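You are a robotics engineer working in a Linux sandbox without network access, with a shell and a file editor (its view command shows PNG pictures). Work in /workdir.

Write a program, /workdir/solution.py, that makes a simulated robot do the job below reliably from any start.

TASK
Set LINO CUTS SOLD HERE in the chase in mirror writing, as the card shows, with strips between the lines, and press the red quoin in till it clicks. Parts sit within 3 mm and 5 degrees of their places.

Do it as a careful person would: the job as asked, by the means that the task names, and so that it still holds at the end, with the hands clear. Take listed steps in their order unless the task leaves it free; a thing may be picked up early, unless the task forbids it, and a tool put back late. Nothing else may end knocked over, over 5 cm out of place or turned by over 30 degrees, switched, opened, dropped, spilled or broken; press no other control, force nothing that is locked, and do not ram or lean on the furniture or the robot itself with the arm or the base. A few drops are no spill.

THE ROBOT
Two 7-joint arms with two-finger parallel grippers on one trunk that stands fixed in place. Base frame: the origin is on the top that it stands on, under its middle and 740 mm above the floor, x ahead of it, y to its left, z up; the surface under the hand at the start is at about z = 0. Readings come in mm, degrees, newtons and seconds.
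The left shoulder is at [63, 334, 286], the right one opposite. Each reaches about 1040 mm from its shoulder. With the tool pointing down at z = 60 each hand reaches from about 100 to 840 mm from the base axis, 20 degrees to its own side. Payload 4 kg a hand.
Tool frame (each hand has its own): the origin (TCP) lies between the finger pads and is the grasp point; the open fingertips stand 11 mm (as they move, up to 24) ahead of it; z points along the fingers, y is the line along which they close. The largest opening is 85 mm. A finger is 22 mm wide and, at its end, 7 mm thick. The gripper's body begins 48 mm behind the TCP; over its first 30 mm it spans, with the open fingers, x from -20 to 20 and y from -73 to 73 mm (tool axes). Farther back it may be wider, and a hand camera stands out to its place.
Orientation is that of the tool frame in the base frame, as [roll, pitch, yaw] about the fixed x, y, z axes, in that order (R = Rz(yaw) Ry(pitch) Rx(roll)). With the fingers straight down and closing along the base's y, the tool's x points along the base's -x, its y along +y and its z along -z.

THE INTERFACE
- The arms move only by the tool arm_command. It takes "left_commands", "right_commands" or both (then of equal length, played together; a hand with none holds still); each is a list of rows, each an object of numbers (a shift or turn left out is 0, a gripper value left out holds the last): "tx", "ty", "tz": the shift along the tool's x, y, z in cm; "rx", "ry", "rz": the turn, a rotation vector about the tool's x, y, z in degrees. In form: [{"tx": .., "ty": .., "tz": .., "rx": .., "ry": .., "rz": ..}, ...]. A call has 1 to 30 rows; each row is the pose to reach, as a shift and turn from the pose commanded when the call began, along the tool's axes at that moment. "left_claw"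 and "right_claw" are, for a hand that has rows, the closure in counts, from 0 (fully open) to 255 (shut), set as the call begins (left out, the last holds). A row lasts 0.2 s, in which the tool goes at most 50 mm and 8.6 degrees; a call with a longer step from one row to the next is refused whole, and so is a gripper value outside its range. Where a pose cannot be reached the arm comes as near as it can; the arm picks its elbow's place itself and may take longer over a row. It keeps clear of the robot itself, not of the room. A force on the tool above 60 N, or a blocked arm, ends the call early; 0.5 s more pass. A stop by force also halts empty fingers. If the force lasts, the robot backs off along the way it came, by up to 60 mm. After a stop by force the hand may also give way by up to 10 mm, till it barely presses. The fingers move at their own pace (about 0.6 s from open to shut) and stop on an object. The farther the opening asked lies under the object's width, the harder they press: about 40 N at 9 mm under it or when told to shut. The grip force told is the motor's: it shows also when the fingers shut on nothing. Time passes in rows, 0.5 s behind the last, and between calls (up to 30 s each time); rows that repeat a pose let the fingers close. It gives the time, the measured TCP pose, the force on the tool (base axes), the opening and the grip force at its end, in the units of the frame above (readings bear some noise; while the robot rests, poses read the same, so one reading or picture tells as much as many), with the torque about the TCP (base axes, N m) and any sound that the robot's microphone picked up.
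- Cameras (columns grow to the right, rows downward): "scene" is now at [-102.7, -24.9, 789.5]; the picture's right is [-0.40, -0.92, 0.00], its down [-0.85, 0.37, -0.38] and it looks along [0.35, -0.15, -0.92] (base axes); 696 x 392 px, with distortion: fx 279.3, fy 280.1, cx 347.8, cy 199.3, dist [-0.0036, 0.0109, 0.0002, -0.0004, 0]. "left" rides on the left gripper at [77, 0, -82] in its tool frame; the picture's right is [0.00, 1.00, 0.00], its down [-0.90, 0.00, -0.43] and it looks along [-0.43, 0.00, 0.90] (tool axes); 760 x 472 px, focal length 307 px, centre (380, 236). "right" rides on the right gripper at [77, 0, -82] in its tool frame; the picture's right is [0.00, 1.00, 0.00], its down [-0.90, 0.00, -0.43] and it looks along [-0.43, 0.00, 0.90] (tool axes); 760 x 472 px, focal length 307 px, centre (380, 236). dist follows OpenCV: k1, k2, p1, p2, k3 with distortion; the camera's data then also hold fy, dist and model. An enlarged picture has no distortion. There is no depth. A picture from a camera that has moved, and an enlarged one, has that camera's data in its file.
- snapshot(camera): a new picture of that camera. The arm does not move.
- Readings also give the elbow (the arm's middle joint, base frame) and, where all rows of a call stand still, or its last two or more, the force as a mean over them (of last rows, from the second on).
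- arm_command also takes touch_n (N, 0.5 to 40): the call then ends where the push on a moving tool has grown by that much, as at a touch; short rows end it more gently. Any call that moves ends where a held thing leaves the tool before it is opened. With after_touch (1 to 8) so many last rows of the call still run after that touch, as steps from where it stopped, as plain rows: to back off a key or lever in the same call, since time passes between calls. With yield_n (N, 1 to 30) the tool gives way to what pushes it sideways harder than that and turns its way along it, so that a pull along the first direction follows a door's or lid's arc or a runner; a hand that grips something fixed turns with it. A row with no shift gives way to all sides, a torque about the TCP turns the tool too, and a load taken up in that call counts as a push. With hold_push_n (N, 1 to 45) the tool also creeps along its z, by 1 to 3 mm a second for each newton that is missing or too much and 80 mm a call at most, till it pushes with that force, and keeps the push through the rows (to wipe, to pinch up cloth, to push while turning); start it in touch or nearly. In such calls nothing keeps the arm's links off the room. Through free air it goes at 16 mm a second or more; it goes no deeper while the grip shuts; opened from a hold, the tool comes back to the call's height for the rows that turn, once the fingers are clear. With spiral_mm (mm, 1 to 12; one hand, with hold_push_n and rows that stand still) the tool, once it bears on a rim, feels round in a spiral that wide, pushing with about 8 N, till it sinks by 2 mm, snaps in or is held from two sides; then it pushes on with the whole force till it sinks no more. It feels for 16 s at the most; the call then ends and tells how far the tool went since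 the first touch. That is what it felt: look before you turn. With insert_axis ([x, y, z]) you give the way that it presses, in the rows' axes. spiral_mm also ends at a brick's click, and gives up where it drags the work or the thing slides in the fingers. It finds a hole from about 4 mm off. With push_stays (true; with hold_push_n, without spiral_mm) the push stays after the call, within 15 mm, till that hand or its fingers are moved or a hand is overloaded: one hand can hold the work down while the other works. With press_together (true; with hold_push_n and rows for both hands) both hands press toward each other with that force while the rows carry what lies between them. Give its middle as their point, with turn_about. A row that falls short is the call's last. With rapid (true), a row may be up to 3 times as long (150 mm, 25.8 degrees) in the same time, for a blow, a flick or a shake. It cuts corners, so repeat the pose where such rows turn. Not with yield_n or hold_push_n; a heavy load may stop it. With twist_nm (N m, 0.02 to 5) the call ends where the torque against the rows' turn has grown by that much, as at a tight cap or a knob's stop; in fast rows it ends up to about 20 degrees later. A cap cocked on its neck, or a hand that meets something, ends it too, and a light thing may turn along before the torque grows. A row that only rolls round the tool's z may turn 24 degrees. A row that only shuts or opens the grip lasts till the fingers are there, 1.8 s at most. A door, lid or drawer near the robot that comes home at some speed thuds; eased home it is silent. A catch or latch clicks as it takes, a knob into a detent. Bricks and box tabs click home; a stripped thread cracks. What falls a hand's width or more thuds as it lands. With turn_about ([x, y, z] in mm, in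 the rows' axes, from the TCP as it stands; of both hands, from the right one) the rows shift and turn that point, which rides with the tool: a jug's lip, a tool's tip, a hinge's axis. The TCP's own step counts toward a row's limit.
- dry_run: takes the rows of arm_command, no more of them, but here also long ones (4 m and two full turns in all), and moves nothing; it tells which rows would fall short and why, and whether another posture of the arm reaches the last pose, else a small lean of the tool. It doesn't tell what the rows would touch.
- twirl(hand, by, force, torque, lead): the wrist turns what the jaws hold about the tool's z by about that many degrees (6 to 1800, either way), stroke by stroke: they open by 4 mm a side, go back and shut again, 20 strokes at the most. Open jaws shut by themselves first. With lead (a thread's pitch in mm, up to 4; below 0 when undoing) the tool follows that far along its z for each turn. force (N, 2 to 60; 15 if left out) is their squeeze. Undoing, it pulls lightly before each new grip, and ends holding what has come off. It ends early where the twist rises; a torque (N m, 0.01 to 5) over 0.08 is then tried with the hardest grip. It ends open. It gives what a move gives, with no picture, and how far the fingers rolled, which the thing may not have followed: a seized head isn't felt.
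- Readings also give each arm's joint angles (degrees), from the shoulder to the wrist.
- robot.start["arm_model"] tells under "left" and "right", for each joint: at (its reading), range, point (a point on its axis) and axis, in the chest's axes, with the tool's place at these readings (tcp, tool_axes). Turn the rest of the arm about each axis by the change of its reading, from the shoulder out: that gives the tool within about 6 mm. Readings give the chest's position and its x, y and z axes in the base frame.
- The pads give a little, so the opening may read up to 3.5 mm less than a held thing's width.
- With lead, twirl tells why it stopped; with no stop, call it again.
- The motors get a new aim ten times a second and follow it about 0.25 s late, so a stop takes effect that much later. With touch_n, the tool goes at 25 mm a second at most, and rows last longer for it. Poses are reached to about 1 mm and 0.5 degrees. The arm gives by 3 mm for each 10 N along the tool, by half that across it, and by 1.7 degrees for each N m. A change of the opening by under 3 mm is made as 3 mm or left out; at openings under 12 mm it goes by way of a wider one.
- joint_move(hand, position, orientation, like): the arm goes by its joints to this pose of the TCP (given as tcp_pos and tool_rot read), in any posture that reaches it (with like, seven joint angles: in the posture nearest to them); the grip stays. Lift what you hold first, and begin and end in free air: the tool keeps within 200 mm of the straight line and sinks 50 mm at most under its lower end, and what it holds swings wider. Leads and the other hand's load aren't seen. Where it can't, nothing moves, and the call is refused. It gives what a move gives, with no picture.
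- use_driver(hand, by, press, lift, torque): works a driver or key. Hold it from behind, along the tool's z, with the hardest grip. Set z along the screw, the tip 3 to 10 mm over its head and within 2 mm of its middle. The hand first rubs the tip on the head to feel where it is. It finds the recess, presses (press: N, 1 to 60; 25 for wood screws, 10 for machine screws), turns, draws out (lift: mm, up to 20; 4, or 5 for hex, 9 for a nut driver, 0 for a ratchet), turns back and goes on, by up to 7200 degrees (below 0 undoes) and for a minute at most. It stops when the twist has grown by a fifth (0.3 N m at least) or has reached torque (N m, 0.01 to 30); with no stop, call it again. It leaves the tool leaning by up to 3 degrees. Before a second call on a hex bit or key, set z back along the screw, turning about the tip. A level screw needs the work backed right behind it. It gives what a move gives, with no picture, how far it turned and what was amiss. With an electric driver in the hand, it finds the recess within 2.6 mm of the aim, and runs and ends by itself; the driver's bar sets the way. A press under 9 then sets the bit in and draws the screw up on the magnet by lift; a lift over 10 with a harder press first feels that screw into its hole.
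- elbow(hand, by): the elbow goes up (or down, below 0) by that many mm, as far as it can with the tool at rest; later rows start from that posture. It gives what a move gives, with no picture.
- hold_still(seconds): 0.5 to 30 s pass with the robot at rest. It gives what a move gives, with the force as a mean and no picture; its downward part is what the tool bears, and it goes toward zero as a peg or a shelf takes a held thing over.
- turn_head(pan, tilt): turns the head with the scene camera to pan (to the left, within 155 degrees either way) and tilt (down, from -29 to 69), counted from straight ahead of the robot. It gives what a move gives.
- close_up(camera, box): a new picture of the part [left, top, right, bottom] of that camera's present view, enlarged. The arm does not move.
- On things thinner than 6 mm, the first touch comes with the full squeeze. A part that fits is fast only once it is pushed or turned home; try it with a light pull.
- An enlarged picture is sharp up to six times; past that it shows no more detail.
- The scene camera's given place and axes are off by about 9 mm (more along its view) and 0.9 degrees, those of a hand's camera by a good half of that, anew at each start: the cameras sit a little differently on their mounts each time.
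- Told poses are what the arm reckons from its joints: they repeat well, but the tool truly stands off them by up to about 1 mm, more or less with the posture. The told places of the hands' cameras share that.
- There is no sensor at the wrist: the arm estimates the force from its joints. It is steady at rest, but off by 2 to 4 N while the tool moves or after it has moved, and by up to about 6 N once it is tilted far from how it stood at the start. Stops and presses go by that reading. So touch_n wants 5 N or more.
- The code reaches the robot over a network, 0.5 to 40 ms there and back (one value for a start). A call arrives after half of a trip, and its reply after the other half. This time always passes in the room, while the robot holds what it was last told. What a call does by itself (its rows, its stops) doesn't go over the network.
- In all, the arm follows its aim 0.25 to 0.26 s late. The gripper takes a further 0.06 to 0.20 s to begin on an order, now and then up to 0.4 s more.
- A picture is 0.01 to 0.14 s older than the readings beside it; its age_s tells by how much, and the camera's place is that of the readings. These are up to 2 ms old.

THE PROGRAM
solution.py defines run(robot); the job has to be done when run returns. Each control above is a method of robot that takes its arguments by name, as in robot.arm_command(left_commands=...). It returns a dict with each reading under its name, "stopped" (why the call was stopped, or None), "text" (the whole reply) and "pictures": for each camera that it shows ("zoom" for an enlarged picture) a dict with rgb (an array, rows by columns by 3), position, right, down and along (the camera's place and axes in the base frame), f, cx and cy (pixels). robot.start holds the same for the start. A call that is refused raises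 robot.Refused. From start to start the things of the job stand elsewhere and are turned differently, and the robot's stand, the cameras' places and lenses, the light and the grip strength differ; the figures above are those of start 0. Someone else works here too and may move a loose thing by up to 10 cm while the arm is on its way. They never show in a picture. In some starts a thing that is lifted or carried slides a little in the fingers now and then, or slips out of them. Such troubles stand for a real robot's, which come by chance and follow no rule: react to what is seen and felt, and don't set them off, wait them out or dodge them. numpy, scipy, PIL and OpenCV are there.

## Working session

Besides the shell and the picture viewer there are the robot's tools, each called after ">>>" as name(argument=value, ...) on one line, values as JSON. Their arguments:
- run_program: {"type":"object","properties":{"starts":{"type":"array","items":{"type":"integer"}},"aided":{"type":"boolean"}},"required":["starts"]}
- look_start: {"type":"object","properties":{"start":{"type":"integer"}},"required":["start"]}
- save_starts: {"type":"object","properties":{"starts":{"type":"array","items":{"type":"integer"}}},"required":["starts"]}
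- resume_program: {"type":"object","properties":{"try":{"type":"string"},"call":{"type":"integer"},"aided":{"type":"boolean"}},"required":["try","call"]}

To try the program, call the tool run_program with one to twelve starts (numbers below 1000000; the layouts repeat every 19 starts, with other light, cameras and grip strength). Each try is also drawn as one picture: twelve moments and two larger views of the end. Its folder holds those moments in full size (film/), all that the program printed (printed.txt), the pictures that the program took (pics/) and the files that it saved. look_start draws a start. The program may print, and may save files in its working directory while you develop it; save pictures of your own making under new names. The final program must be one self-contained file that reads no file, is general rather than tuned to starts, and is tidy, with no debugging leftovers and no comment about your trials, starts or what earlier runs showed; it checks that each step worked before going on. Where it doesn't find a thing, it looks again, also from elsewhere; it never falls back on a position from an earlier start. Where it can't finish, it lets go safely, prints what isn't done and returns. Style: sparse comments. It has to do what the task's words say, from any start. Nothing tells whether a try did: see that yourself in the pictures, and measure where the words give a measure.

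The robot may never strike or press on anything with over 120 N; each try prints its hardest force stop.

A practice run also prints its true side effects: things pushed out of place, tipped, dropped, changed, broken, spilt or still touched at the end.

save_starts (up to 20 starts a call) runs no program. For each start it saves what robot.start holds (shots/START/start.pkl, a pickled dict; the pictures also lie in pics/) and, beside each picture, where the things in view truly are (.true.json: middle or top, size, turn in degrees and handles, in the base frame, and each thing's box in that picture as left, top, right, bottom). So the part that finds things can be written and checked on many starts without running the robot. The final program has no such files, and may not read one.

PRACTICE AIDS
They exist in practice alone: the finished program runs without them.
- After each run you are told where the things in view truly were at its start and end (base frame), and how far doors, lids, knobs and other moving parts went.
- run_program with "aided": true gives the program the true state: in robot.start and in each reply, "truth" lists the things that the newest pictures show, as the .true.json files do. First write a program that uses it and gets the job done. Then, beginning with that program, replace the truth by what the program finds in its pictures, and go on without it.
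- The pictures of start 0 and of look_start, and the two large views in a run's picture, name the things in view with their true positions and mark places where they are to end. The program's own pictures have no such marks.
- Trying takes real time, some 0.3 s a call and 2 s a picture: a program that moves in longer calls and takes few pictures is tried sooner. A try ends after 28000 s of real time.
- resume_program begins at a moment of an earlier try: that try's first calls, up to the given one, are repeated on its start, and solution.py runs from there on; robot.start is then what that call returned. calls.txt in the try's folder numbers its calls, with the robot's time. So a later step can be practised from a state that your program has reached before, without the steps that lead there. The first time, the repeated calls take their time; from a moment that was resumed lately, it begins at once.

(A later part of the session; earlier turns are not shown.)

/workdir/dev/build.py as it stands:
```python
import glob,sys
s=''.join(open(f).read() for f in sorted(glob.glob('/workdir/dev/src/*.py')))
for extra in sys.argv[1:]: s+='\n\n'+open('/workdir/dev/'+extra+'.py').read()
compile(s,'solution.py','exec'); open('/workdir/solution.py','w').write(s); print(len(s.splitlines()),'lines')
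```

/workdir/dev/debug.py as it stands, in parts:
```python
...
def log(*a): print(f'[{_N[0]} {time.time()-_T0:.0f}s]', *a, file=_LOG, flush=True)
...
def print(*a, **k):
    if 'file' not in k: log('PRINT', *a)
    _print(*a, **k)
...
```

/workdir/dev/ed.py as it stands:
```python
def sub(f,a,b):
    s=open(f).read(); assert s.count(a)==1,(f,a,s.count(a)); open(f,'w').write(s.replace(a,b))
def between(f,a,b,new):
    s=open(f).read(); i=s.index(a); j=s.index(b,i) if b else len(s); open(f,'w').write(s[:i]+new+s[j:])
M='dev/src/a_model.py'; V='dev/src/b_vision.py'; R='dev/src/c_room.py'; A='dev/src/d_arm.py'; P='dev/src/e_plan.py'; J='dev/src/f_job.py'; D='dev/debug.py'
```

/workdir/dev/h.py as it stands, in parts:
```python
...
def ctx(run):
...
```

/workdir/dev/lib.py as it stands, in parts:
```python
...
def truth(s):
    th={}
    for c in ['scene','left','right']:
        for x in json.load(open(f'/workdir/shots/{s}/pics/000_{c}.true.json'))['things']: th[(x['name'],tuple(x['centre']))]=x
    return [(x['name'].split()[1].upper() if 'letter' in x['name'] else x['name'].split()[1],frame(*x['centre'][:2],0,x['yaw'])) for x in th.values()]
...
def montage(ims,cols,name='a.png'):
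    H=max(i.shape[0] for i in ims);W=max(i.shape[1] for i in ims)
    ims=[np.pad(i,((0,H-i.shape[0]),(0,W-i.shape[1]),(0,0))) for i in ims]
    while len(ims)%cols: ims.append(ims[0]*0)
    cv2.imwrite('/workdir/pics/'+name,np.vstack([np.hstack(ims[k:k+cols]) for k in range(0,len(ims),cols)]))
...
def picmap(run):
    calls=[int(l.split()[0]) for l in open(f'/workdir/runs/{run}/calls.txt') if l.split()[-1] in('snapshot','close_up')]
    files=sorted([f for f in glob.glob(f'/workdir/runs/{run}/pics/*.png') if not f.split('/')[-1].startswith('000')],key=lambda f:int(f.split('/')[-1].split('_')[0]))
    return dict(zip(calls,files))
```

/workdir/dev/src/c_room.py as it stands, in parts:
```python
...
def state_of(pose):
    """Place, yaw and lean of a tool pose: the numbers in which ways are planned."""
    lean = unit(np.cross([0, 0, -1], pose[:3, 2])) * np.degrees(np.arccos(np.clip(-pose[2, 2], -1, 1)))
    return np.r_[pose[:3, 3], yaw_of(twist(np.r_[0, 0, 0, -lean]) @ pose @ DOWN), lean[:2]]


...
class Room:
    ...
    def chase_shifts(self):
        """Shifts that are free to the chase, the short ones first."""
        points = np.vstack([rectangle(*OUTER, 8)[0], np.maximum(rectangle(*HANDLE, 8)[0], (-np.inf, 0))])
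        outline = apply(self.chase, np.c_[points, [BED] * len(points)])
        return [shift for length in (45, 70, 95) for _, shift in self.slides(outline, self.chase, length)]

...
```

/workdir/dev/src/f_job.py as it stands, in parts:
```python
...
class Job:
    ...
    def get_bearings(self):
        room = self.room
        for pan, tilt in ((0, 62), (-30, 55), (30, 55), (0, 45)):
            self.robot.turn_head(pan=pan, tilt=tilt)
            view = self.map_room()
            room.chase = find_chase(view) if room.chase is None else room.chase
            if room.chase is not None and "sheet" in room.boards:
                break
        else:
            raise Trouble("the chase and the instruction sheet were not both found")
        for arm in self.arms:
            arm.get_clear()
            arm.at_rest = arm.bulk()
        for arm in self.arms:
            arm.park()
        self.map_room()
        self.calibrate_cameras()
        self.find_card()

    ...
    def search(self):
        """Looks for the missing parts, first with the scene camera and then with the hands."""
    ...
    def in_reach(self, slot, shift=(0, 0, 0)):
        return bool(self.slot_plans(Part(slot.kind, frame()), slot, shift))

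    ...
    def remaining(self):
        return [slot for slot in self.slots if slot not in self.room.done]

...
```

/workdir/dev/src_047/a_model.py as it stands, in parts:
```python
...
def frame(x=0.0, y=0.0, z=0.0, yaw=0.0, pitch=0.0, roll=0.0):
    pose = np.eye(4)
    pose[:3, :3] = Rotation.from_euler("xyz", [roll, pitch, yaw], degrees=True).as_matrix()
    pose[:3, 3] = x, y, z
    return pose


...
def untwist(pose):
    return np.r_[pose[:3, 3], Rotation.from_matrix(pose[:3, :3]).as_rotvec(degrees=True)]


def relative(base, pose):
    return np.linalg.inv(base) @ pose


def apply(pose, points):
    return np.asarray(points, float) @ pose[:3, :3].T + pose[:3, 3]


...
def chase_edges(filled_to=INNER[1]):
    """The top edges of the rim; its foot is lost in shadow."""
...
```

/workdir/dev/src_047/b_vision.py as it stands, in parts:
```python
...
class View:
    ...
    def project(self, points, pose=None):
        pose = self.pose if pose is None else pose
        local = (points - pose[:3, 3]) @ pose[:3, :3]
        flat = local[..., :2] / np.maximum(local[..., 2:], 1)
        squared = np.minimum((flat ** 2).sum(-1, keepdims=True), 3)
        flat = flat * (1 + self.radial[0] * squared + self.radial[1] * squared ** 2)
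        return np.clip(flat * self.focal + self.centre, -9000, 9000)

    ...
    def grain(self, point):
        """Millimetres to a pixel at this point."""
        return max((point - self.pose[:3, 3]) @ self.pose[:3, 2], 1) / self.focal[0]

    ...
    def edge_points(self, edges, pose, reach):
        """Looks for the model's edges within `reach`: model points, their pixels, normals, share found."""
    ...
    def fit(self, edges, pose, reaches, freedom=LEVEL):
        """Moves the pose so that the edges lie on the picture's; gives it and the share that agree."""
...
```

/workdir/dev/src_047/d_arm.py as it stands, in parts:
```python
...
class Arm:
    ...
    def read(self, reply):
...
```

```bash
cd /workdir; python3 - <<'E'
exec(open('dev/ed.py').read())
sub(J,'''        room = self.room
        shifts = (shift for shift in room.chase_shifts() if all(self.in_reach(slot, shift) for slot in self.remaining()))
''','''        room, slots = self.room, self.remaining()
        shifts = (shift for shift in room.chase_shifts() if all(self.in_reach(slot, shift) for slot in slots))
''')
E
cat > dev/shift.py <<'E'
_FORCE = {0, 7, 19}
_reach, _shift = Job.in_reach, Job.shift_chase
def _in_reach(self, slot, shift=(0, 0, 0)):
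    return False if not np.any(shift) and self.slots.index(slot) in _FORCE else _reach(self, slot, shift)
def _sc(self):
    _FORCE.discard(self.slots.index(self.remaining()[0])); return _shift(self)
Job.in_reach, Job.shift_chase = _in_reach, _sc
E
python3 dev/build.py debug shift
```

```text
2167 lines
```

>>> run_program(starts=[315,340,346])

```text
start 315: the program ran to its end; ended at 1113 s after 601 calls; force stops 0; side effects: none; picture: runs/048_start315/film.png
truly, at the start (base frame, mm): type chase middle [316.0, -100.0, 9.0], turned -90.0 degrees; letter l block middle [155.0, 5.0, 12.0], turned -91.0 degrees; letter i block middle [305.0, -450.0, 12.0], turned 156.0 degrees; letter n block middle [445.0, 11.0, 12.0], turned 97.0 degrees; letter o block middle [353.0, -299.0, 12.0], turned 44.0 degrees; spacing strip middle [359.0, 52.0, 6.0], turned -55.0 degrees; letter c block middle [262.0, 93.0, 12.0], turned -98.0 degrees; letter u block middle [383.0, 146.0, 12.0], turned 178.0 degrees; letter t block middle [162.0, -271.0, 12.0], turned -123.0 degrees; letter s block middle [463.0, 165.0, 12.0], turned -89.0 degrees; spacing strip middle [276.0, 210.0, 6.0], turned -178.0 degrees; letter s block middle [139.0, 259.0, 12.0], turned -93.0 degrees; letter o block middle [212.0, -472.0, 12.0], turned -69.0 degrees; letter l block middle [434.0, -201.0, 12.0], turned -39.0 degrees; letter d block middle [201.0, -219.0, 12.0], turned -84.0 degrees; spacing strip middle [289.0, -250.0, 6.0], turned -92.0 degrees
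truly, at the end (base frame, mm): type chase middle [380.0, -65.0, 9.0], turned -101.0 degrees; letter l block middle [355.0, -48.0, 18.0], turned -101.0 degrees; letter i block middle [440.0, -95.0, 18.0], turned -101.0 degrees; letter n block middle [444.0, -71.0, 18.0], turned -101.0 degrees; letter o block middle [450.0, -41.0, 18.0], turned -101.0 degrees; spacing strip middle [420.0, -73.0, 12.0], turned 79.0 degrees; letter c block middle [391.0, -105.0, 18.0], turned -101.0 degrees; letter u block middle [396.0, -79.0, 18.0], turned -101.0 degrees; letter t block middle [401.0, -53.0, 18.0], turned -101.0 degrees; letter s block middle [405.0, -29.0, 18.0], turned 79.0 degrees; spacing strip middle [330.0, -56.0, 12.0], turned 79.0 degrees; letter s block middle [345.0, -98.0, 18.0], turned 79.0 degrees; letter o block middle [350.0, -74.0, 18.0], turned -101.0 degrees; letter l block middle [436.0, -114.0, 18.0], turned -101.0 degrees; letter d block middle [360.0, -23.0, 18.0], turned -101.0 degrees; spacing strip middle [375.0, -64.0, 12.0], turned 79.0 degrees
Done: the lines are set and the quoin has clicked in.
calls 601, 1047 s

start 340: the program ran to its end; ended at 1397 s after 811 calls; force stops 0; side effects: none; picture: runs/048_start340/film.png
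truly, at the start (base frame, mm): type chase middle [500.0, 16.0, 9.0], turned 0.0 degrees; letter l block middle [734.0, 116.0, 12.0], turned 24.0 degrees; letter i block middle [816.0, -103.0, 12.0], turned 167.0 degrees; letter n block middle [237.0, 188.0, 12.0], turned -61.0 degrees; letter o block middle [628.0, -135.0, 12.0], turned -157.0 degrees; spacing strip middle [363.0, 97.0, 6.0], turned 10.0 degrees; letter c block middle [322.0, -243.0, 12.0], turned 109.0 degrees; letter u block middle [156.0, -78.0, 12.0], turned -80.0 degrees; letter t block middle [933.0, -63.0, 12.0], turned 95.0 degrees; letter s block middle [252.0, 111.0, 12.0], turned 151.0 degrees; spacing strip middle [246.0, -26.0, 6.0], turned -69.0 degrees; letter s block middle [507.0, -204.0, 12.0], turned 21.0 degrees; letter o block middle [681.0, -36.0, 12.0], turned -80.0 degrees; letter l block middle [344.0, -160.0, 12.0], turned 47.0 degrees; letter d block middle [747.0, -63.0, 12.0], turned -102.0 degrees; spacing strip middle [630.0, 59.0, 6.0], turned -31.0 degrees
truly, at the end (base frame, mm): type chase middle [481.0, 21.0, 9.0], turned -12.0 degrees; letter l block middle [464.0, -4.0, 18.0], turned -12.0 degrees; letter i block middle [513.0, 80.0, 18.0], turned -12.0 degrees; letter n block middle [489.0, 85.0, 18.0], turned 168.0 degrees; letter o block middle [460.0, 91.0, 18.0], turned 168.0 degrees; spacing strip middle [490.0, 61.0, 12.0], turned -12.0 degrees; letter c block middle [522.0, 31.0, 18.0], turned -12.0 degrees; letter u block middle [496.0, 36.0, 18.0], turned -12.0 degrees; letter t block middle [470.0, 42.0, 18.0], turned -12.0 degrees; letter s block middle [514.0, -15.0, 18.0], turned -12.0 degrees; spacing strip middle [471.0, -29.0, 12.0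], turned 168.0 degrees; letter s block middle [447.0, 46.0, 18.0], turned -12.0 degrees; letter o block middle [490.0, -9.0, 18.0], turned 168.0 degrees; letter l block middle [532.0, 76.0, 18.0], turned -12.0 degrees; letter d block middle [440.0, 1.0, 18.0], turned -12.0 degrees; spacing strip middle [481.0, 16.0, 12.0], turned 168.0 degrees
Trying again: the chase is not where it was.
Trying again: the chase is not where it was.
Trying again: the chase is not where it was.
Done: the lines are set and the quoin has clicked in.
calls 811, 1249 s

start 346: the program ran to its end; ended at 1079 s after 588 calls; force stops 0; side effects: none; picture: runs/048_start346/film.png
truly, at the start (base frame, mm): type chase middle [281.0, -199.0, 9.0], turned -84.0 degrees; letter l block middle [275.0, -497.0, 12.0], turned -170.0 degrees; letter i block middle [236.0, -311.0, 12.0], turned -159.0 degrees; letter n block middle [195.0, -55.0, 12.0], turned 144.0 degrees; letter o block middle [412.0, -449.0, 12.0], turned -82.0 degrees; spacing strip middle [376.0, -40.0, 6.0], turned -101.0 degrees; letter c block middle [97.0, -7.0, 12.0], turned 1.0 degrees; letter u block middle [285.0, -82.0, 12.0], turned -117.0 degrees; letter t block middle [425.0, -314.0, 12.0], turned 56.0 degrees; letter s block middle [272.0, 120.0, 12.0], turned 13.0 degrees; spacing strip middle [351.0, 142.0, 6.0], turned -76.0 degrees; letter s block middle [150.0, 171.0, 12.0], turned 81.0 degrees; letter o block middle [380.0, -525.0, 12.0], turned 176.0 degrees; letter l block middle [265.0, -574.0, 12.0], turned 140.0 degrees; letter d block middle [288.0, -341.0, 12.0], turned -129.0 degrees; spacing strip middle [344.0, -344.0, 6.0], turned -81.0 degrees
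truly, at the end (base frame, mm): type chase middle [366.0, -182.0, 9.0], turned -90.0 degrees; letter l block middle [339.0, -171.0, 18.0], turned -90.0 degrees; letter i block middle [430.0, -201.0, 18.0], turned 90.0 degrees; letter n block middle [431.0, -177.0, 18.0], turned -90.0 degrees; letter o block middle [431.0, -147.0, 18.0], turned 90.0 degrees; spacing strip middle [408.0, -183.0, 12.0], turned 90.0 degrees; letter c block middle [384.0, -220.0, 18.0], turned -90.0 degrees; letter u block middle [384.0, -194.0, 18.0], turned -90.0 degrees; letter t block middle [385.0, -167.0, 18.0], turned -90.0 degrees; letter s block middle [385.0, -143.0, 18.0], turned -90.0 degrees; spacing strip middle [362.0, -182.0, 12.0], turned 90.0 degrees; letter s block middle [338.0, -222.0, 18.0], turned -90.0 degrees; letter o block middle [338.0, -197.0, 18.0], turned 90.0 degrees; letter l block middle [430.0, -221.0, 18.0], turned -90.0 degrees; letter d block middle [339.0, -145.0, 18.0], turned -90.0 degrees; spacing strip middle [316.0, -182.0, 12.0], turned 90.0 degrees
Done: the lines are set and the quoin has clicked in.
calls 588, 1029 s
```

```bash
cd /workdir; for s in 315 340 346; do echo == $s; awk '/shift_chase \[/{p=1} p&&(/touch_n|claw.: 255|shift_chase|PRINT|take_stock/){print} /shift_chase ->/{p=0}' runs/048_start$s/log.txt | cut -c1-150 | sed -e 's/ q \[.*//' | grep -v take_stock; done; grep -n PRINT runs/048_start340/log.txt
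```

```text
== 315
[61 88s] shift_chase [ 299.9 -100.     0.   -90.2] doubt 9.5
[68 100s]     r 15 {'touch_n': 8} [230.0, -42.3, 32.7] [180.0, -0.1, 179.8] F [-0.1, -0.8, 0.2] gap 23.7
[69 101s]     r 3 {'right_claw': 255} [230.0, -42.6, 32.7] [180.0, -0.1, 179.9] F [-0.5, -1.7, 0.4] gap 14.1
[70 105s]     r 17 {'touch_n': 25} [269.0, -43.1, 31.1] [-179.9, -0.8, 179.1] F [-13.0, 2.3, -0.5] gap 14.1
[84 127s] shift_chase -> True [ 334.7 -102.3    0.   -91.2]
[210 324s] shift_chase [ 333.2 -101.5    0.   -91.4] doubt 9.5
[213 329s]     r 16 {'touch_n': 8} [230.4, -98.9, 32.1] [179.9, 0.1, 88.7] F [-1.4, -0.6, -0.2] gap 24.0
[214 331s]     r 3 {'right_claw': 255} [230.6, -98.8, 32.1] [179.9, 0.1, 88.7] F [-0.6, -1.4, 1.2] gap 14.1
[215 335s]     r 16 {'touch_n': 25} [253.9, -75.4, 31.8] [-179.2, 0.9, 87.2] F [-14.4, -11.5, 6.8] gap 14.4
[226 351s] shift_chase -> True [356.2 -83.3   0.  -94. ]
[502 854s] shift_chase [356.3 -84.1   0.  -94. ] doubt 9.5
[507 861s]     r 16 {'touch_n': 8} [253.4, -76.8, 32.5] [-180.0, 0.0, 85.8] F [-2.3, -0.5, 0.7] gap 24.0
[508 864s]     r 3 {'right_claw': 255} [253.7, -76.8, 32.6] [180.0, 0.0, 86.0] F [-1.2, -0.5, 0.4] gap 14.1
[509 877s]     r 16 {'touch_n': 25} [263.4, -40.6, 32.4] [-179.7, 1.2, 84.2] F [-3.1, -11.8, 3.3] gap 16.0
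[522 899s] shift_chase -> True [ 363.6  -61.3    0.  -101. ]
== 340
[54 66s] shift_chase [497.8  -0.8   0.   -1.4] doubt 9.5
[67 76s]     l 16 {'touch_n': 8} [494.9, -103.6, 32.6] [179.9, -0.3, 178.9] F [-1.1, -0.2, 2.5] gap 23.7
[68 77s]     l 3 {'left_claw': 255} [495.3, -102.4, 33.0] [179.7, -0.4, 179.6] F [-2.7, 0.7, 2.4] gap 14.0
[69 81s]     l 17 {'touch_n': 25} [469.6, -128.3, 31.7] [179.5, 0.4, 177.8] F [7.1, 9.8, -1.6] gap 14.0
[87 97s] shift_chase -> True [478.9 -26.6   0.   -3.7]
[308 450s] shift_chase [479.1 -27.    0.   -3.7] doubt 9.5
[325 470s]     l 15 {'touch_n': 8} [473.0, -129.7, 32.1] [179.9, 0.0, 176.4] F [-0.4, 0.9, 1.5] gap 23.7
[326 471s]     l 3 {'left_claw': 255} [473.0, -128.3, 32.4] [179.8, 0.0, 177.2] F [-0.6, 2.9, 2.7] gap 14.0
[327 478s]     l 16 {'touch_n': 25} [442.8, -102.3, 33.1] [-179.5, 0.4, 174.6] F [5.8, -6.9, -0.2] gap 14.0
[346 499s] shift_chase -> True [455.4  -1.5   0.   -7.2]
[693 1089s] shift_chase [455.4  -0.3   0.   -7.2] doubt 9.5
[712 1105s]     l 16 {'touch_n': 8} [472.8, 138.2, 32.6] [-180.0, 0.1, -7.2] F [-0.2, 0.9, 1.8] gap 23.7
[713 1107s]     l 3 {'left_claw': 255} [472.2, 133.7, 32.6] [179.6, 0.1, -6.9] F [-0.4, -3.9, 1.2] gap 8.1
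[714 1116s]     l 17 {'touch_n': 25} [508.2, 136.8, 31.5] [179.8, 1.4, -9.2] F [-15.9, -0.7, 4.2] gap 9.2
[731 1133s] shift_chase -> True [475.4   3.5   0.  -13.1]
== 346
[74 99s] shift_chase [ 265.3 -200.5    0.   -83.2] doubt 9.5
[84 108s]     r 16 {'touch_n': 8} [403.5, -184.1, 32.6] [180.0, -0.1, 96.6] F [0.8, -0.1, 0.1] gap 24.1
[85 110s]     r 3 {'right_claw': 255} [399.8, -184.7, 32.3] [-179.5, -0.1, 95.3] F [-2.5, 0.3, 0.9] gap 8.3
[86 113s]     r 17 {'touch_n': 25} [440.8, -184.0, 29.9] [-178.9, 0.1, 96.4] F [-10.5, 0.6, 0.4] gap 7.9
[96 126s] shift_chase -> True [ 308.4 -203.5    0.   -81.4]
[248 364s] shift_chase [ 306.3 -203.5    0.   -82.7] doubt 9.5
[251 369s]     l 15 {'touch_n': 8} [204.6, -216.1, 32.7] [-179.9, 0.0, -82.6] F [2.3, -0.4, 1.7] gap 24.1
[252 371s]     l 3 {'left_claw': 255} [204.4, -216.1, 32.8] [-180.0, 0.0, -82.7] F [1.3, -1.3, 2.0] gap 14.0
[253 376s]     l 16 {'touch_n': 25} [241.4, -217.6, 32.6] [179.3, 0.3, -82.7] F [-7.8, -0.2, 1.7] gap 14.0
[262 393s] shift_chase -> True [ 344.5 -204.4    0.   -81.5]
[545 928s] shift_chase [ 343.3 -205.     0.   -82.7] doubt 9.5
[548 933s]     l 16 {'touch_n': 8} [241.2, -218.0, 32.5] [-179.9, -0.4, -82.8] F [1.5, -1.5, 2.3] gap 24.1
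[549 935s]     l 3 {'left_claw': 255} [241.3, -218.2, 33.0] [-179.9, 0.1, -82.7] F [2.1, -1.8, 3.9] gap 14.0
[550 950s]     l 17 {'touch_n': 25} [247.3, -181.0, 33.5] [179.8, -0.7, -84.6] F [-4.0, -9.8, 0.3] gap 15.8
[561 969s] shift_chase -> True [ 351.4 -181.9    0.   -89. ]
161:[163 230s] PRINT Trying again: the chase is not where it was.
205:[197 280s] PRINT Trying again: the chase is not where it was.
629:[583 889s] PRINT Trying again: the chase is not where it was.
900:[811 1249s] PRINT Done: the lines are set and the quoin has clicked in.
```

```bash
cd /workdir; for n in 161 205 629; do sed -n "$((n-4)),$((n+3))p" runs/048_start340/log.txt | cut -c1-170; echo; done; grep "calibrate_hand ->" runs/048_start340/log.txt; grep -c "fit see_chase" runs/04[678]*/log.txt | tr '\n' ' ' | sed 's/runs.//g; s/.log.txt//g'; python3 - <<'E'
exec(open('/workdir/dev/lib.py').read())
M=picmap('048_start340'); montage([cv2.imread(M[k]) if M[k].startswith('/') else cv2.imread('/workdir/runs/048_start340/pics/'+M[k]) for k in (163,197,583) if k in M],2)
E
```

```text
[160 227s]     r 17 {'touch_n': 12} [478.9, 54.0, 44.4] [-180.0, 0.4, 179.0] F [-1.8, 0.8, -0.4] gap 30.0 q [ 32  52 -19  79  20  52 122] 
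[161 229s]     r 3 {'right_claw': 142} [478.8, 54.1, 44.2] [179.9, 0.4, 179.0] F [-2.0, 2.2, -0.4] gap 38.0 q [ 32  52 -19  79  20  52 122] 
[162 229s]     r 3  [478.7, 54.5, 65.5] [179.9, 0.4, 179.0] F [-1.8, 1.6, -1.0] gap 38.0 q [ 33  50 -18  78  18  54 124] 
[163 230s]   fit see_chase (2, 1.2) [-0.07 -0.42 -0.02  0.14  0.17  0.01] 0.41
[163 230s] PRINT Trying again: the chase is not where it was.
[163 230s] take_stock 
[163 230s] empty_hand 
[164 231s]     r 3  [478.8, 54.2, 78.2] [179.9, 0.4, 179.0] F [-2.2, 0.9, -1.0] gap 38.0 q [ 33  49 -19  77  18  56 124] 

[194 277s]     r 17 {'touch_n': 12} [477.9, 54.4, 43.0] [-179.9, -0.4, 178.5] F [-5.1, 0.7, 2.2] gap 30.0 q [ 41  51  -2  78   2  51 135] 
[195 279s]     r 3 {'right_claw': 142} [477.7, 54.4, 42.9] [-179.9, -0.4, 178.5] F [-3.0, 2.7, -0.7] gap 37.6 q [ 41  51  -2  78   2  51 135] 
[196 279s]     r 3  [478.9, 55.6, 64.5] [-179.9, 0.1, 179.0] F [-2.1, 1.2, -1.0] gap 37.6 q [ 41  49  -2  78   3  53 135] 
[197 280s]   fit see_chase (2, 1.2) [-0.05 -0.19  0.02  0.04  0.11  0.  ] 0.4
[197 280s] PRINT Trying again: the chase is not where it was.
[197 280s] take_stock 
[197 280s] empty_hand 
[198 280s]     r 3  [478.9, 55.7, 78.1] [-179.8, 0.1, 179.0] F [-1.3, 2.0, -0.3] gap 38.0 q [ 41  48  -3  77   3  55 134] 

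[579 884s]   HELD first H [ 0.41  1.22 -0.   -0.    0.   -1.81] [0.85]
[580 885s]     r 5  [583.4, -200.4, 79.2] [-180.0, 0.1, 43.3] F [-1.6, 1.3, -0.4] gap 30.0 q [ 23  45  16  85 -14  52  40] 
[581 887s]     r 9  [483.1, -66.1, 78.7] [179.7, -0.3, -4.9] F [-0.5, 1.0, -1.0] gap 30.0 q [ 50  43  30  94 -26  50 -15] 
[582 888s]     elbow [ 47  42  24  94 -21  48 -19] [483.6, -66.2, 79.0] 
[583 889s] PRINT Trying again: the chase is not where it was.
[583 889s] take_stock 
[583 889s] empty_hand 
[584 890s] put_down 

[37 48s] calibrate_hand -> [-1.22  4.05  6.1   0.55 -0.28  1.57] [497.8  -0.8   0.   -1.4] True
046_start340:1 046_start341:1 046_start342:0 046_start343:0 046_start344:0 046_start345:0 046_start346:0 046_start347:1 046_start348:0 046_start349:0 046_start350:0 046_start351:0 047_start352:0 047_start353:0 047_start354:0 047_start355:0 047_start356:1 047_start357:0 047_start358:1 047_start359:0 047_start360:0 047_start361:0 047_start362:0 047_start363:0 048_start315:0 048_start340:3 048_start346:0 
```

View /workdir/pics/a.png

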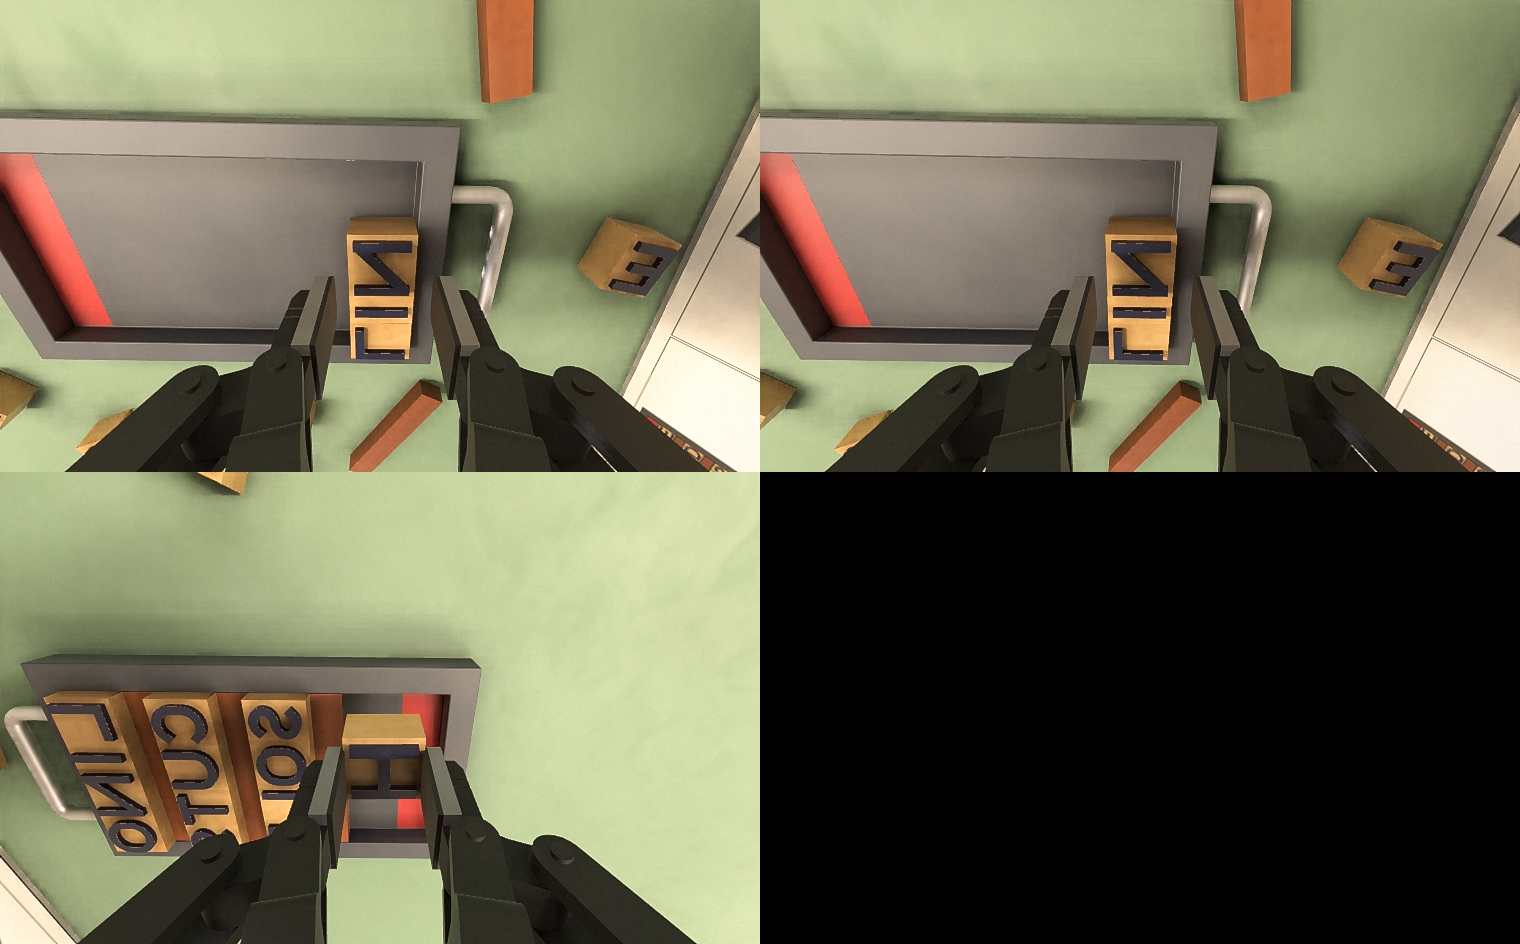

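```bash
cd /workdir; cat > dev/t97.py <<'E'
exec(open('/workdir/dev/h.py').read())
for run in sorted(glob.glob('/workdir/runs/04[4678]_*')):
    s=int(run.split('start')[1]); ch=[x for k,x in truth(s%19) if k=='chase'][0]@frame(y=-16.3); out=[]
    for l in open(run+'/log.txt'):
        if m:=re.search(r'calibrate_hand -> \[(.*?)\] \[(.*?)\] (\w+)',l):
            f=np.array(m[1].split(),float); c=frame(*np.array(m[2].split(),float)); d=untwist(relative(ch,c))[[0,1,5]]
            out.append(f'roll {f[5]:5.2f} err {d[0]:5.1f} {d[1]:5.1f} {d[2]:5.1f}{"" if m[3]=="True" else " F"}')
    print(run[-12:],f'{s%19:2d}',' | '.join(out[-2:]))
E
python3 dev/t97.py; grep "calibrate_hand ->" runs/046_start340/log.txt
```

```text
044_start308  4 roll -0.04 err  -0.2  -0.5  -0.7 | roll -0.17 err  -0.1  -0.7  -0.4
044_start309  5 roll  0.46 err  -0.3   0.5  -0.1 | roll -0.32 err   0.5   0.1   0.5
044_start310  6 roll  0.31 err  -0.1  -0.1  -0.8 | roll  0.37 err  -0.2  -0.5  -1.0
044_start311  7 roll  0.03 err   0.1   0.2   0.2 | roll -0.41 err  -0.7   0.6   0.2
044_start312  8 roll -0.20 err  -0.4   0.4   0.2 | roll -0.45 err  -0.2  -0.3  -0.0
044_start313  9 roll  0.38 err   0.1  -1.0  -0.1
044_start314 10 roll  0.48 err  -0.4  -0.4  -0.2 | roll  0.43 err  -0.0  -0.4   0.2
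044_start315 11 roll  0.76 err   9.9 -87.1  -0.7 | roll -0.17 err  10.0 -87.1   0.0
044_start316 12 roll  0.18 err  -0.3  -0.8   0.3
044_start317 13 roll -0.15 err  -0.5   0.5   0.7 | roll  0.13 err  -0.5  -0.0   0.9
044_start318 14 roll  0.05 err   0.3   0.2  -0.3 | roll  0.27 err   0.1   1.0  -0.3
044_start331  8 roll -0.36 err  -0.1   0.2   0.5 | roll  0.08 err  -0.3   0.1   0.1
046_start340 17 roll -0.09 err  -2.4 -57.7   0.5 | roll  1.24 err  -2.3 -57.9  -0.8
046_start341 18 roll  0.09 err  -0.7   0.1  -0.3 | roll -0.12 err  -0.5   0.3  -0.2
046_start342  0 roll -0.35 err  -1.0  -0.1   0.1 | roll  0.27 err   0.2  -0.4  -0.3
046_start343  1 roll  0.27 err  -1.2   1.2  -0.1 | roll -0.08 err  -0.1   1.0   0.3
046_start344  2 roll  0.20 err  -0.1  -0.1  -0.6
046_start345  3 roll -0.11 err  -0.4  -0.1   0.4 | roll -0.26 err  -0.3  -0.5   0.4
046_start346  4 roll -0.10 err   0.0   0.1  -0.5 | roll -0.99 err  -0.3   0.4  -0.2
046_start347  5 roll  0.00 err   1.0  -0.2   0.3 | roll -0.10 err   0.5   0.1   0.3
046_start348  6 roll  0.02 err   0.6   0.1  -0.3 | roll -0.60 err   0.4  -0.0   0.5
046_start349  7 roll -0.41 err   0.1   0.2   0.7 | roll -0.39 err  -0.2   0.4   0.1
046_start350  8 roll  0.60 err  -1.2   0.5  -0.4 | roll  0.02 err  -0.6   0.0  -0.3
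046_start351  9 roll  1.09 err  -1.2  -0.8  -0.8
047_start352 10 roll  0.05 err  -0.5   0.5   0.2 | roll -0.19 err  -0.1  -0.4   0.1
047_start353 11 roll -0.28 err   0.1   0.3  -0.2 | roll -0.08 err   0.0   0.2  -0.2
047_start354 12 roll -0.18 err  -0.3   0.7   0.4
047_start355 13 roll -0.17 err   0.1   0.1   0.5 | roll  0.59 err   0.1  -0.1  -0.5
047_start356 14 roll -0.48 err   0.3   0.1   0.4 | roll -0.35 err   0.0   0.1   0.0
047_start357 15 roll -0.62 err   0.4   0.0   0.5 | roll -1.83 err  -0.5   0.3   1.7
047_start358 16 roll  0.70 err  -0.1  -0.4  -0.2 | roll -0.68 err  -0.2  -0.1   0.7
047_start359 17 roll -1.46 err   0.9   0.2   0.4
047_start360 18 roll  0.10 err  -1.1   0.4  -0.1 | roll -0.43 err  -0.6  -0.7  -0.1
047_start361  0 roll  0.28 err  -0.1  -0.6  -0.3 | roll -0.14 err  -0.1  -0.5  -0.1
047_start362  1 roll  0.37 err  -0.5   0.8  -0.2 | roll -0.67 err  -0.8   0.9   0.4
047_start363  2 roll  0.10 err   1.1  -1.6  -0.1
048_start315 11 roll -0.49 err   0.0   0.1   0.4 | roll -0.04 err   0.0   0.2  -0.2
048_start340 17 roll  1.57 err  -2.2  -0.5  -1.4
048_start346  4 roll -0.16 err  -0.2   0.1  -0.4 | roll -1.89 err  -0.1   0.5   0.8
[34 66s] calibrate_hand -> [ 0.99  2.2   5.49  0.17 -0.53 -0.09] [497.6 -58.    0.    0.5] True
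[62 120s] calibrate_hand -> [-1.31  3.92  6.04  0.53 -0.29  1.24] [497.7 -58.2   0.   -0.8] True
```

```bash
cd /workdir; cat > dev/t98.py <<'E'
exec(open('/workdir/dev/h.py').read())
c=ctx('048_start340'); ims=[]
for call,ch,ft in ((163,frame(478.9,-26.6,0,-3.7),66),(583,frame(455.4,-.3,0,-7.2),-26)):
    v,_=c['view'](call); E=chase_edges(ft); r,_=v.fit(E,ch,(6,3)); p,sh=v.fit(E,r,(2,1.2),(5,5,.3,.3,.3,3)); print(call,untwist(relative(ch,p)).round(2),sh,v.bleed)
    m,px,ac,vis=v.edge_points(E,p,1.2); err=((v.project(apply(p,m))-px)*ac).sum(1)
    im=cv2.resize(v.rgb.clip(0,255).astype(np.uint8)[:,:,::-1],None,fx=2,fy=2,interpolation=cv2.INTER_CUBIC)
    eye=relative(p,v.pose)[:2,3]; facing=((eye-E[:,:2])*E[:,2:4]).sum(1)>0; mod=np.c_[E[:,:2],np.where(facing,E[:,4],E[:,5])]; mod=mod[np.isfinite(mod[:,2])]
    for q in v.project(apply(p,mod))[vis]: cv2.circle(im,tuple((q*2+.5).round().astype(int).tolist()),1,(255,0,0),-1)
    for q,e in zip(px,err): cv2.circle(im,tuple((q*2+.5).round().astype(int).tolist()),2,(0,255,0) if abs(e)<v.bleed*max(.9,.45/v.grain(p[:3,3])) else (0,0,255),-1)
    ims.append(im[200:800,:1100])
montage(ims,1)
E
python3 dev/t98.py
```

```text
163 [-0.09  2.   -0.02  0.14  0.17  0.06] 0.4142857142857143 1.0
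583 [-1.55  1.53 -0.19  0.16 -0.27 -0.05] 0.7875647668393783 1.3404422203699746
```

View /workdir/pics/a.png

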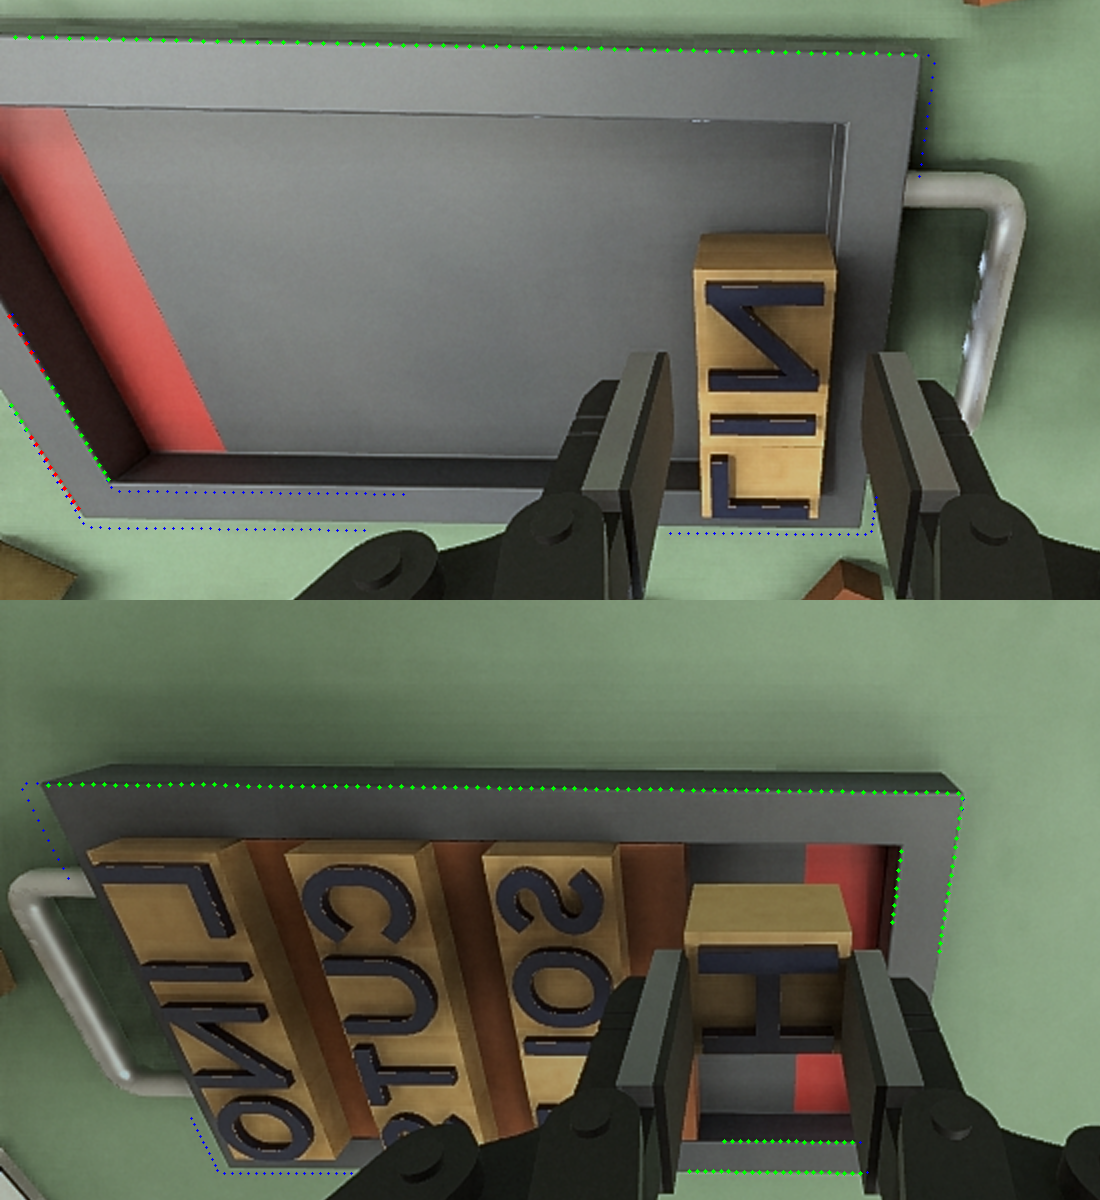

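```bash
cd /workdir; cat > dev/t99.py <<'E'
exec(open('/workdir/dev/h.py').read())
run=sys.argv[1]; c=ctx(run); ims=[]; side=sys.argv[2]
a=[int(l[1:].split()[0]) for l in c['L'] if 'calibrate_hand' in l][-2:]
calls=[k for k,f in sorted(c['M'].items()) if a[0]<k<=a[1] and f.endswith(side+'.png')]; print(calls,c['fix'][side])
E=chase_edges(); ch=c['chase']
for call in calls:
    v,tool=c['view'](call); p=ch
    q,sh=v.fit(E,ch,(5,3,1.5,1.2),(20,20,20,.01,.01,5)); print(call,state_of(tool).round(),'free fit',untwist(relative(ch,q))[[0,1,2,5]].round(2),round(sh,2),'dist',round(v.grain(ch[:3,3])*v.focal[0]),v.focal)
    m,px,ac,vis=v.edge_points(E,p,1.5); err=((v.project(apply(p,m))-px)*ac).sum(1)
    im=cv2.resize(v.rgb.clip(0,255).astype(np.uint8)[:,:,::-1],None,fx=2,fy=2,interpolation=cv2.INTER_CUBIC)
    eye=relative(p,v.pose)[:2,3]; facing=((eye-E[:,:2])*E[:,2:4]).sum(1)>0; mod=np.c_[E[:,:2],np.where(facing,E[:,4],E[:,5])]; mod=mod[np.isfinite(mod[:,2])]
    for q in v.project(apply(p,mod))[vis]: cv2.circle(im,tuple((q*2+.5).round().astype(int).tolist()),1,(255,0,0),-1)
    for q,e in zip(px,err): cv2.circle(im,tuple((q*2+.5).round().astype(int).tolist()),1,(0,255,0) if abs(e)<.6 else (0,0,255),-1)
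    cx,cy=(v.project(ch[:3,3])*2).astype(int); cy=int(np.clip(cy,300,644)); cx=int(np.clip(cx,320,1200)); ims.append(im[cy-300:cy+300,cx-320:cx+320])
montage(ims,3)
E
python3 dev/t99.py 048_start340 right
```

```text
[24, 27, 31, 34, 37] [-1.22  4.05  6.1   0.55 -0.28  1.57]
24 [512.  45. 160.  87. -15.   1.] free fit [-0.04 -0.08  0.58 -0.23] 1.0 dist 250 [306.8 306.8]
27 [456.  14.  90. 157.  -6. -14.] free fit [-0.21  0.74  0.25 -0.04] 1.0 dist 182 [306.8 306.8]
31 [ 471.  -25.  210. -143.    9.  -12.] free fit [-0.37 -0.9   0.01  0.13] 1.0 dist 302 [306.8 306.8]
34 [505. -44.  90. -83.  15.   2.] free fit [0.1  0.7  0.13 0.12] 0.99 dist 182 [306.8 306.8]
37 [538.  -6. 140. -13.   3.  15.] free fit [-0.45  0.22 -0.48  0.02] 0.98 dist 232 [306.8 306.8]
```

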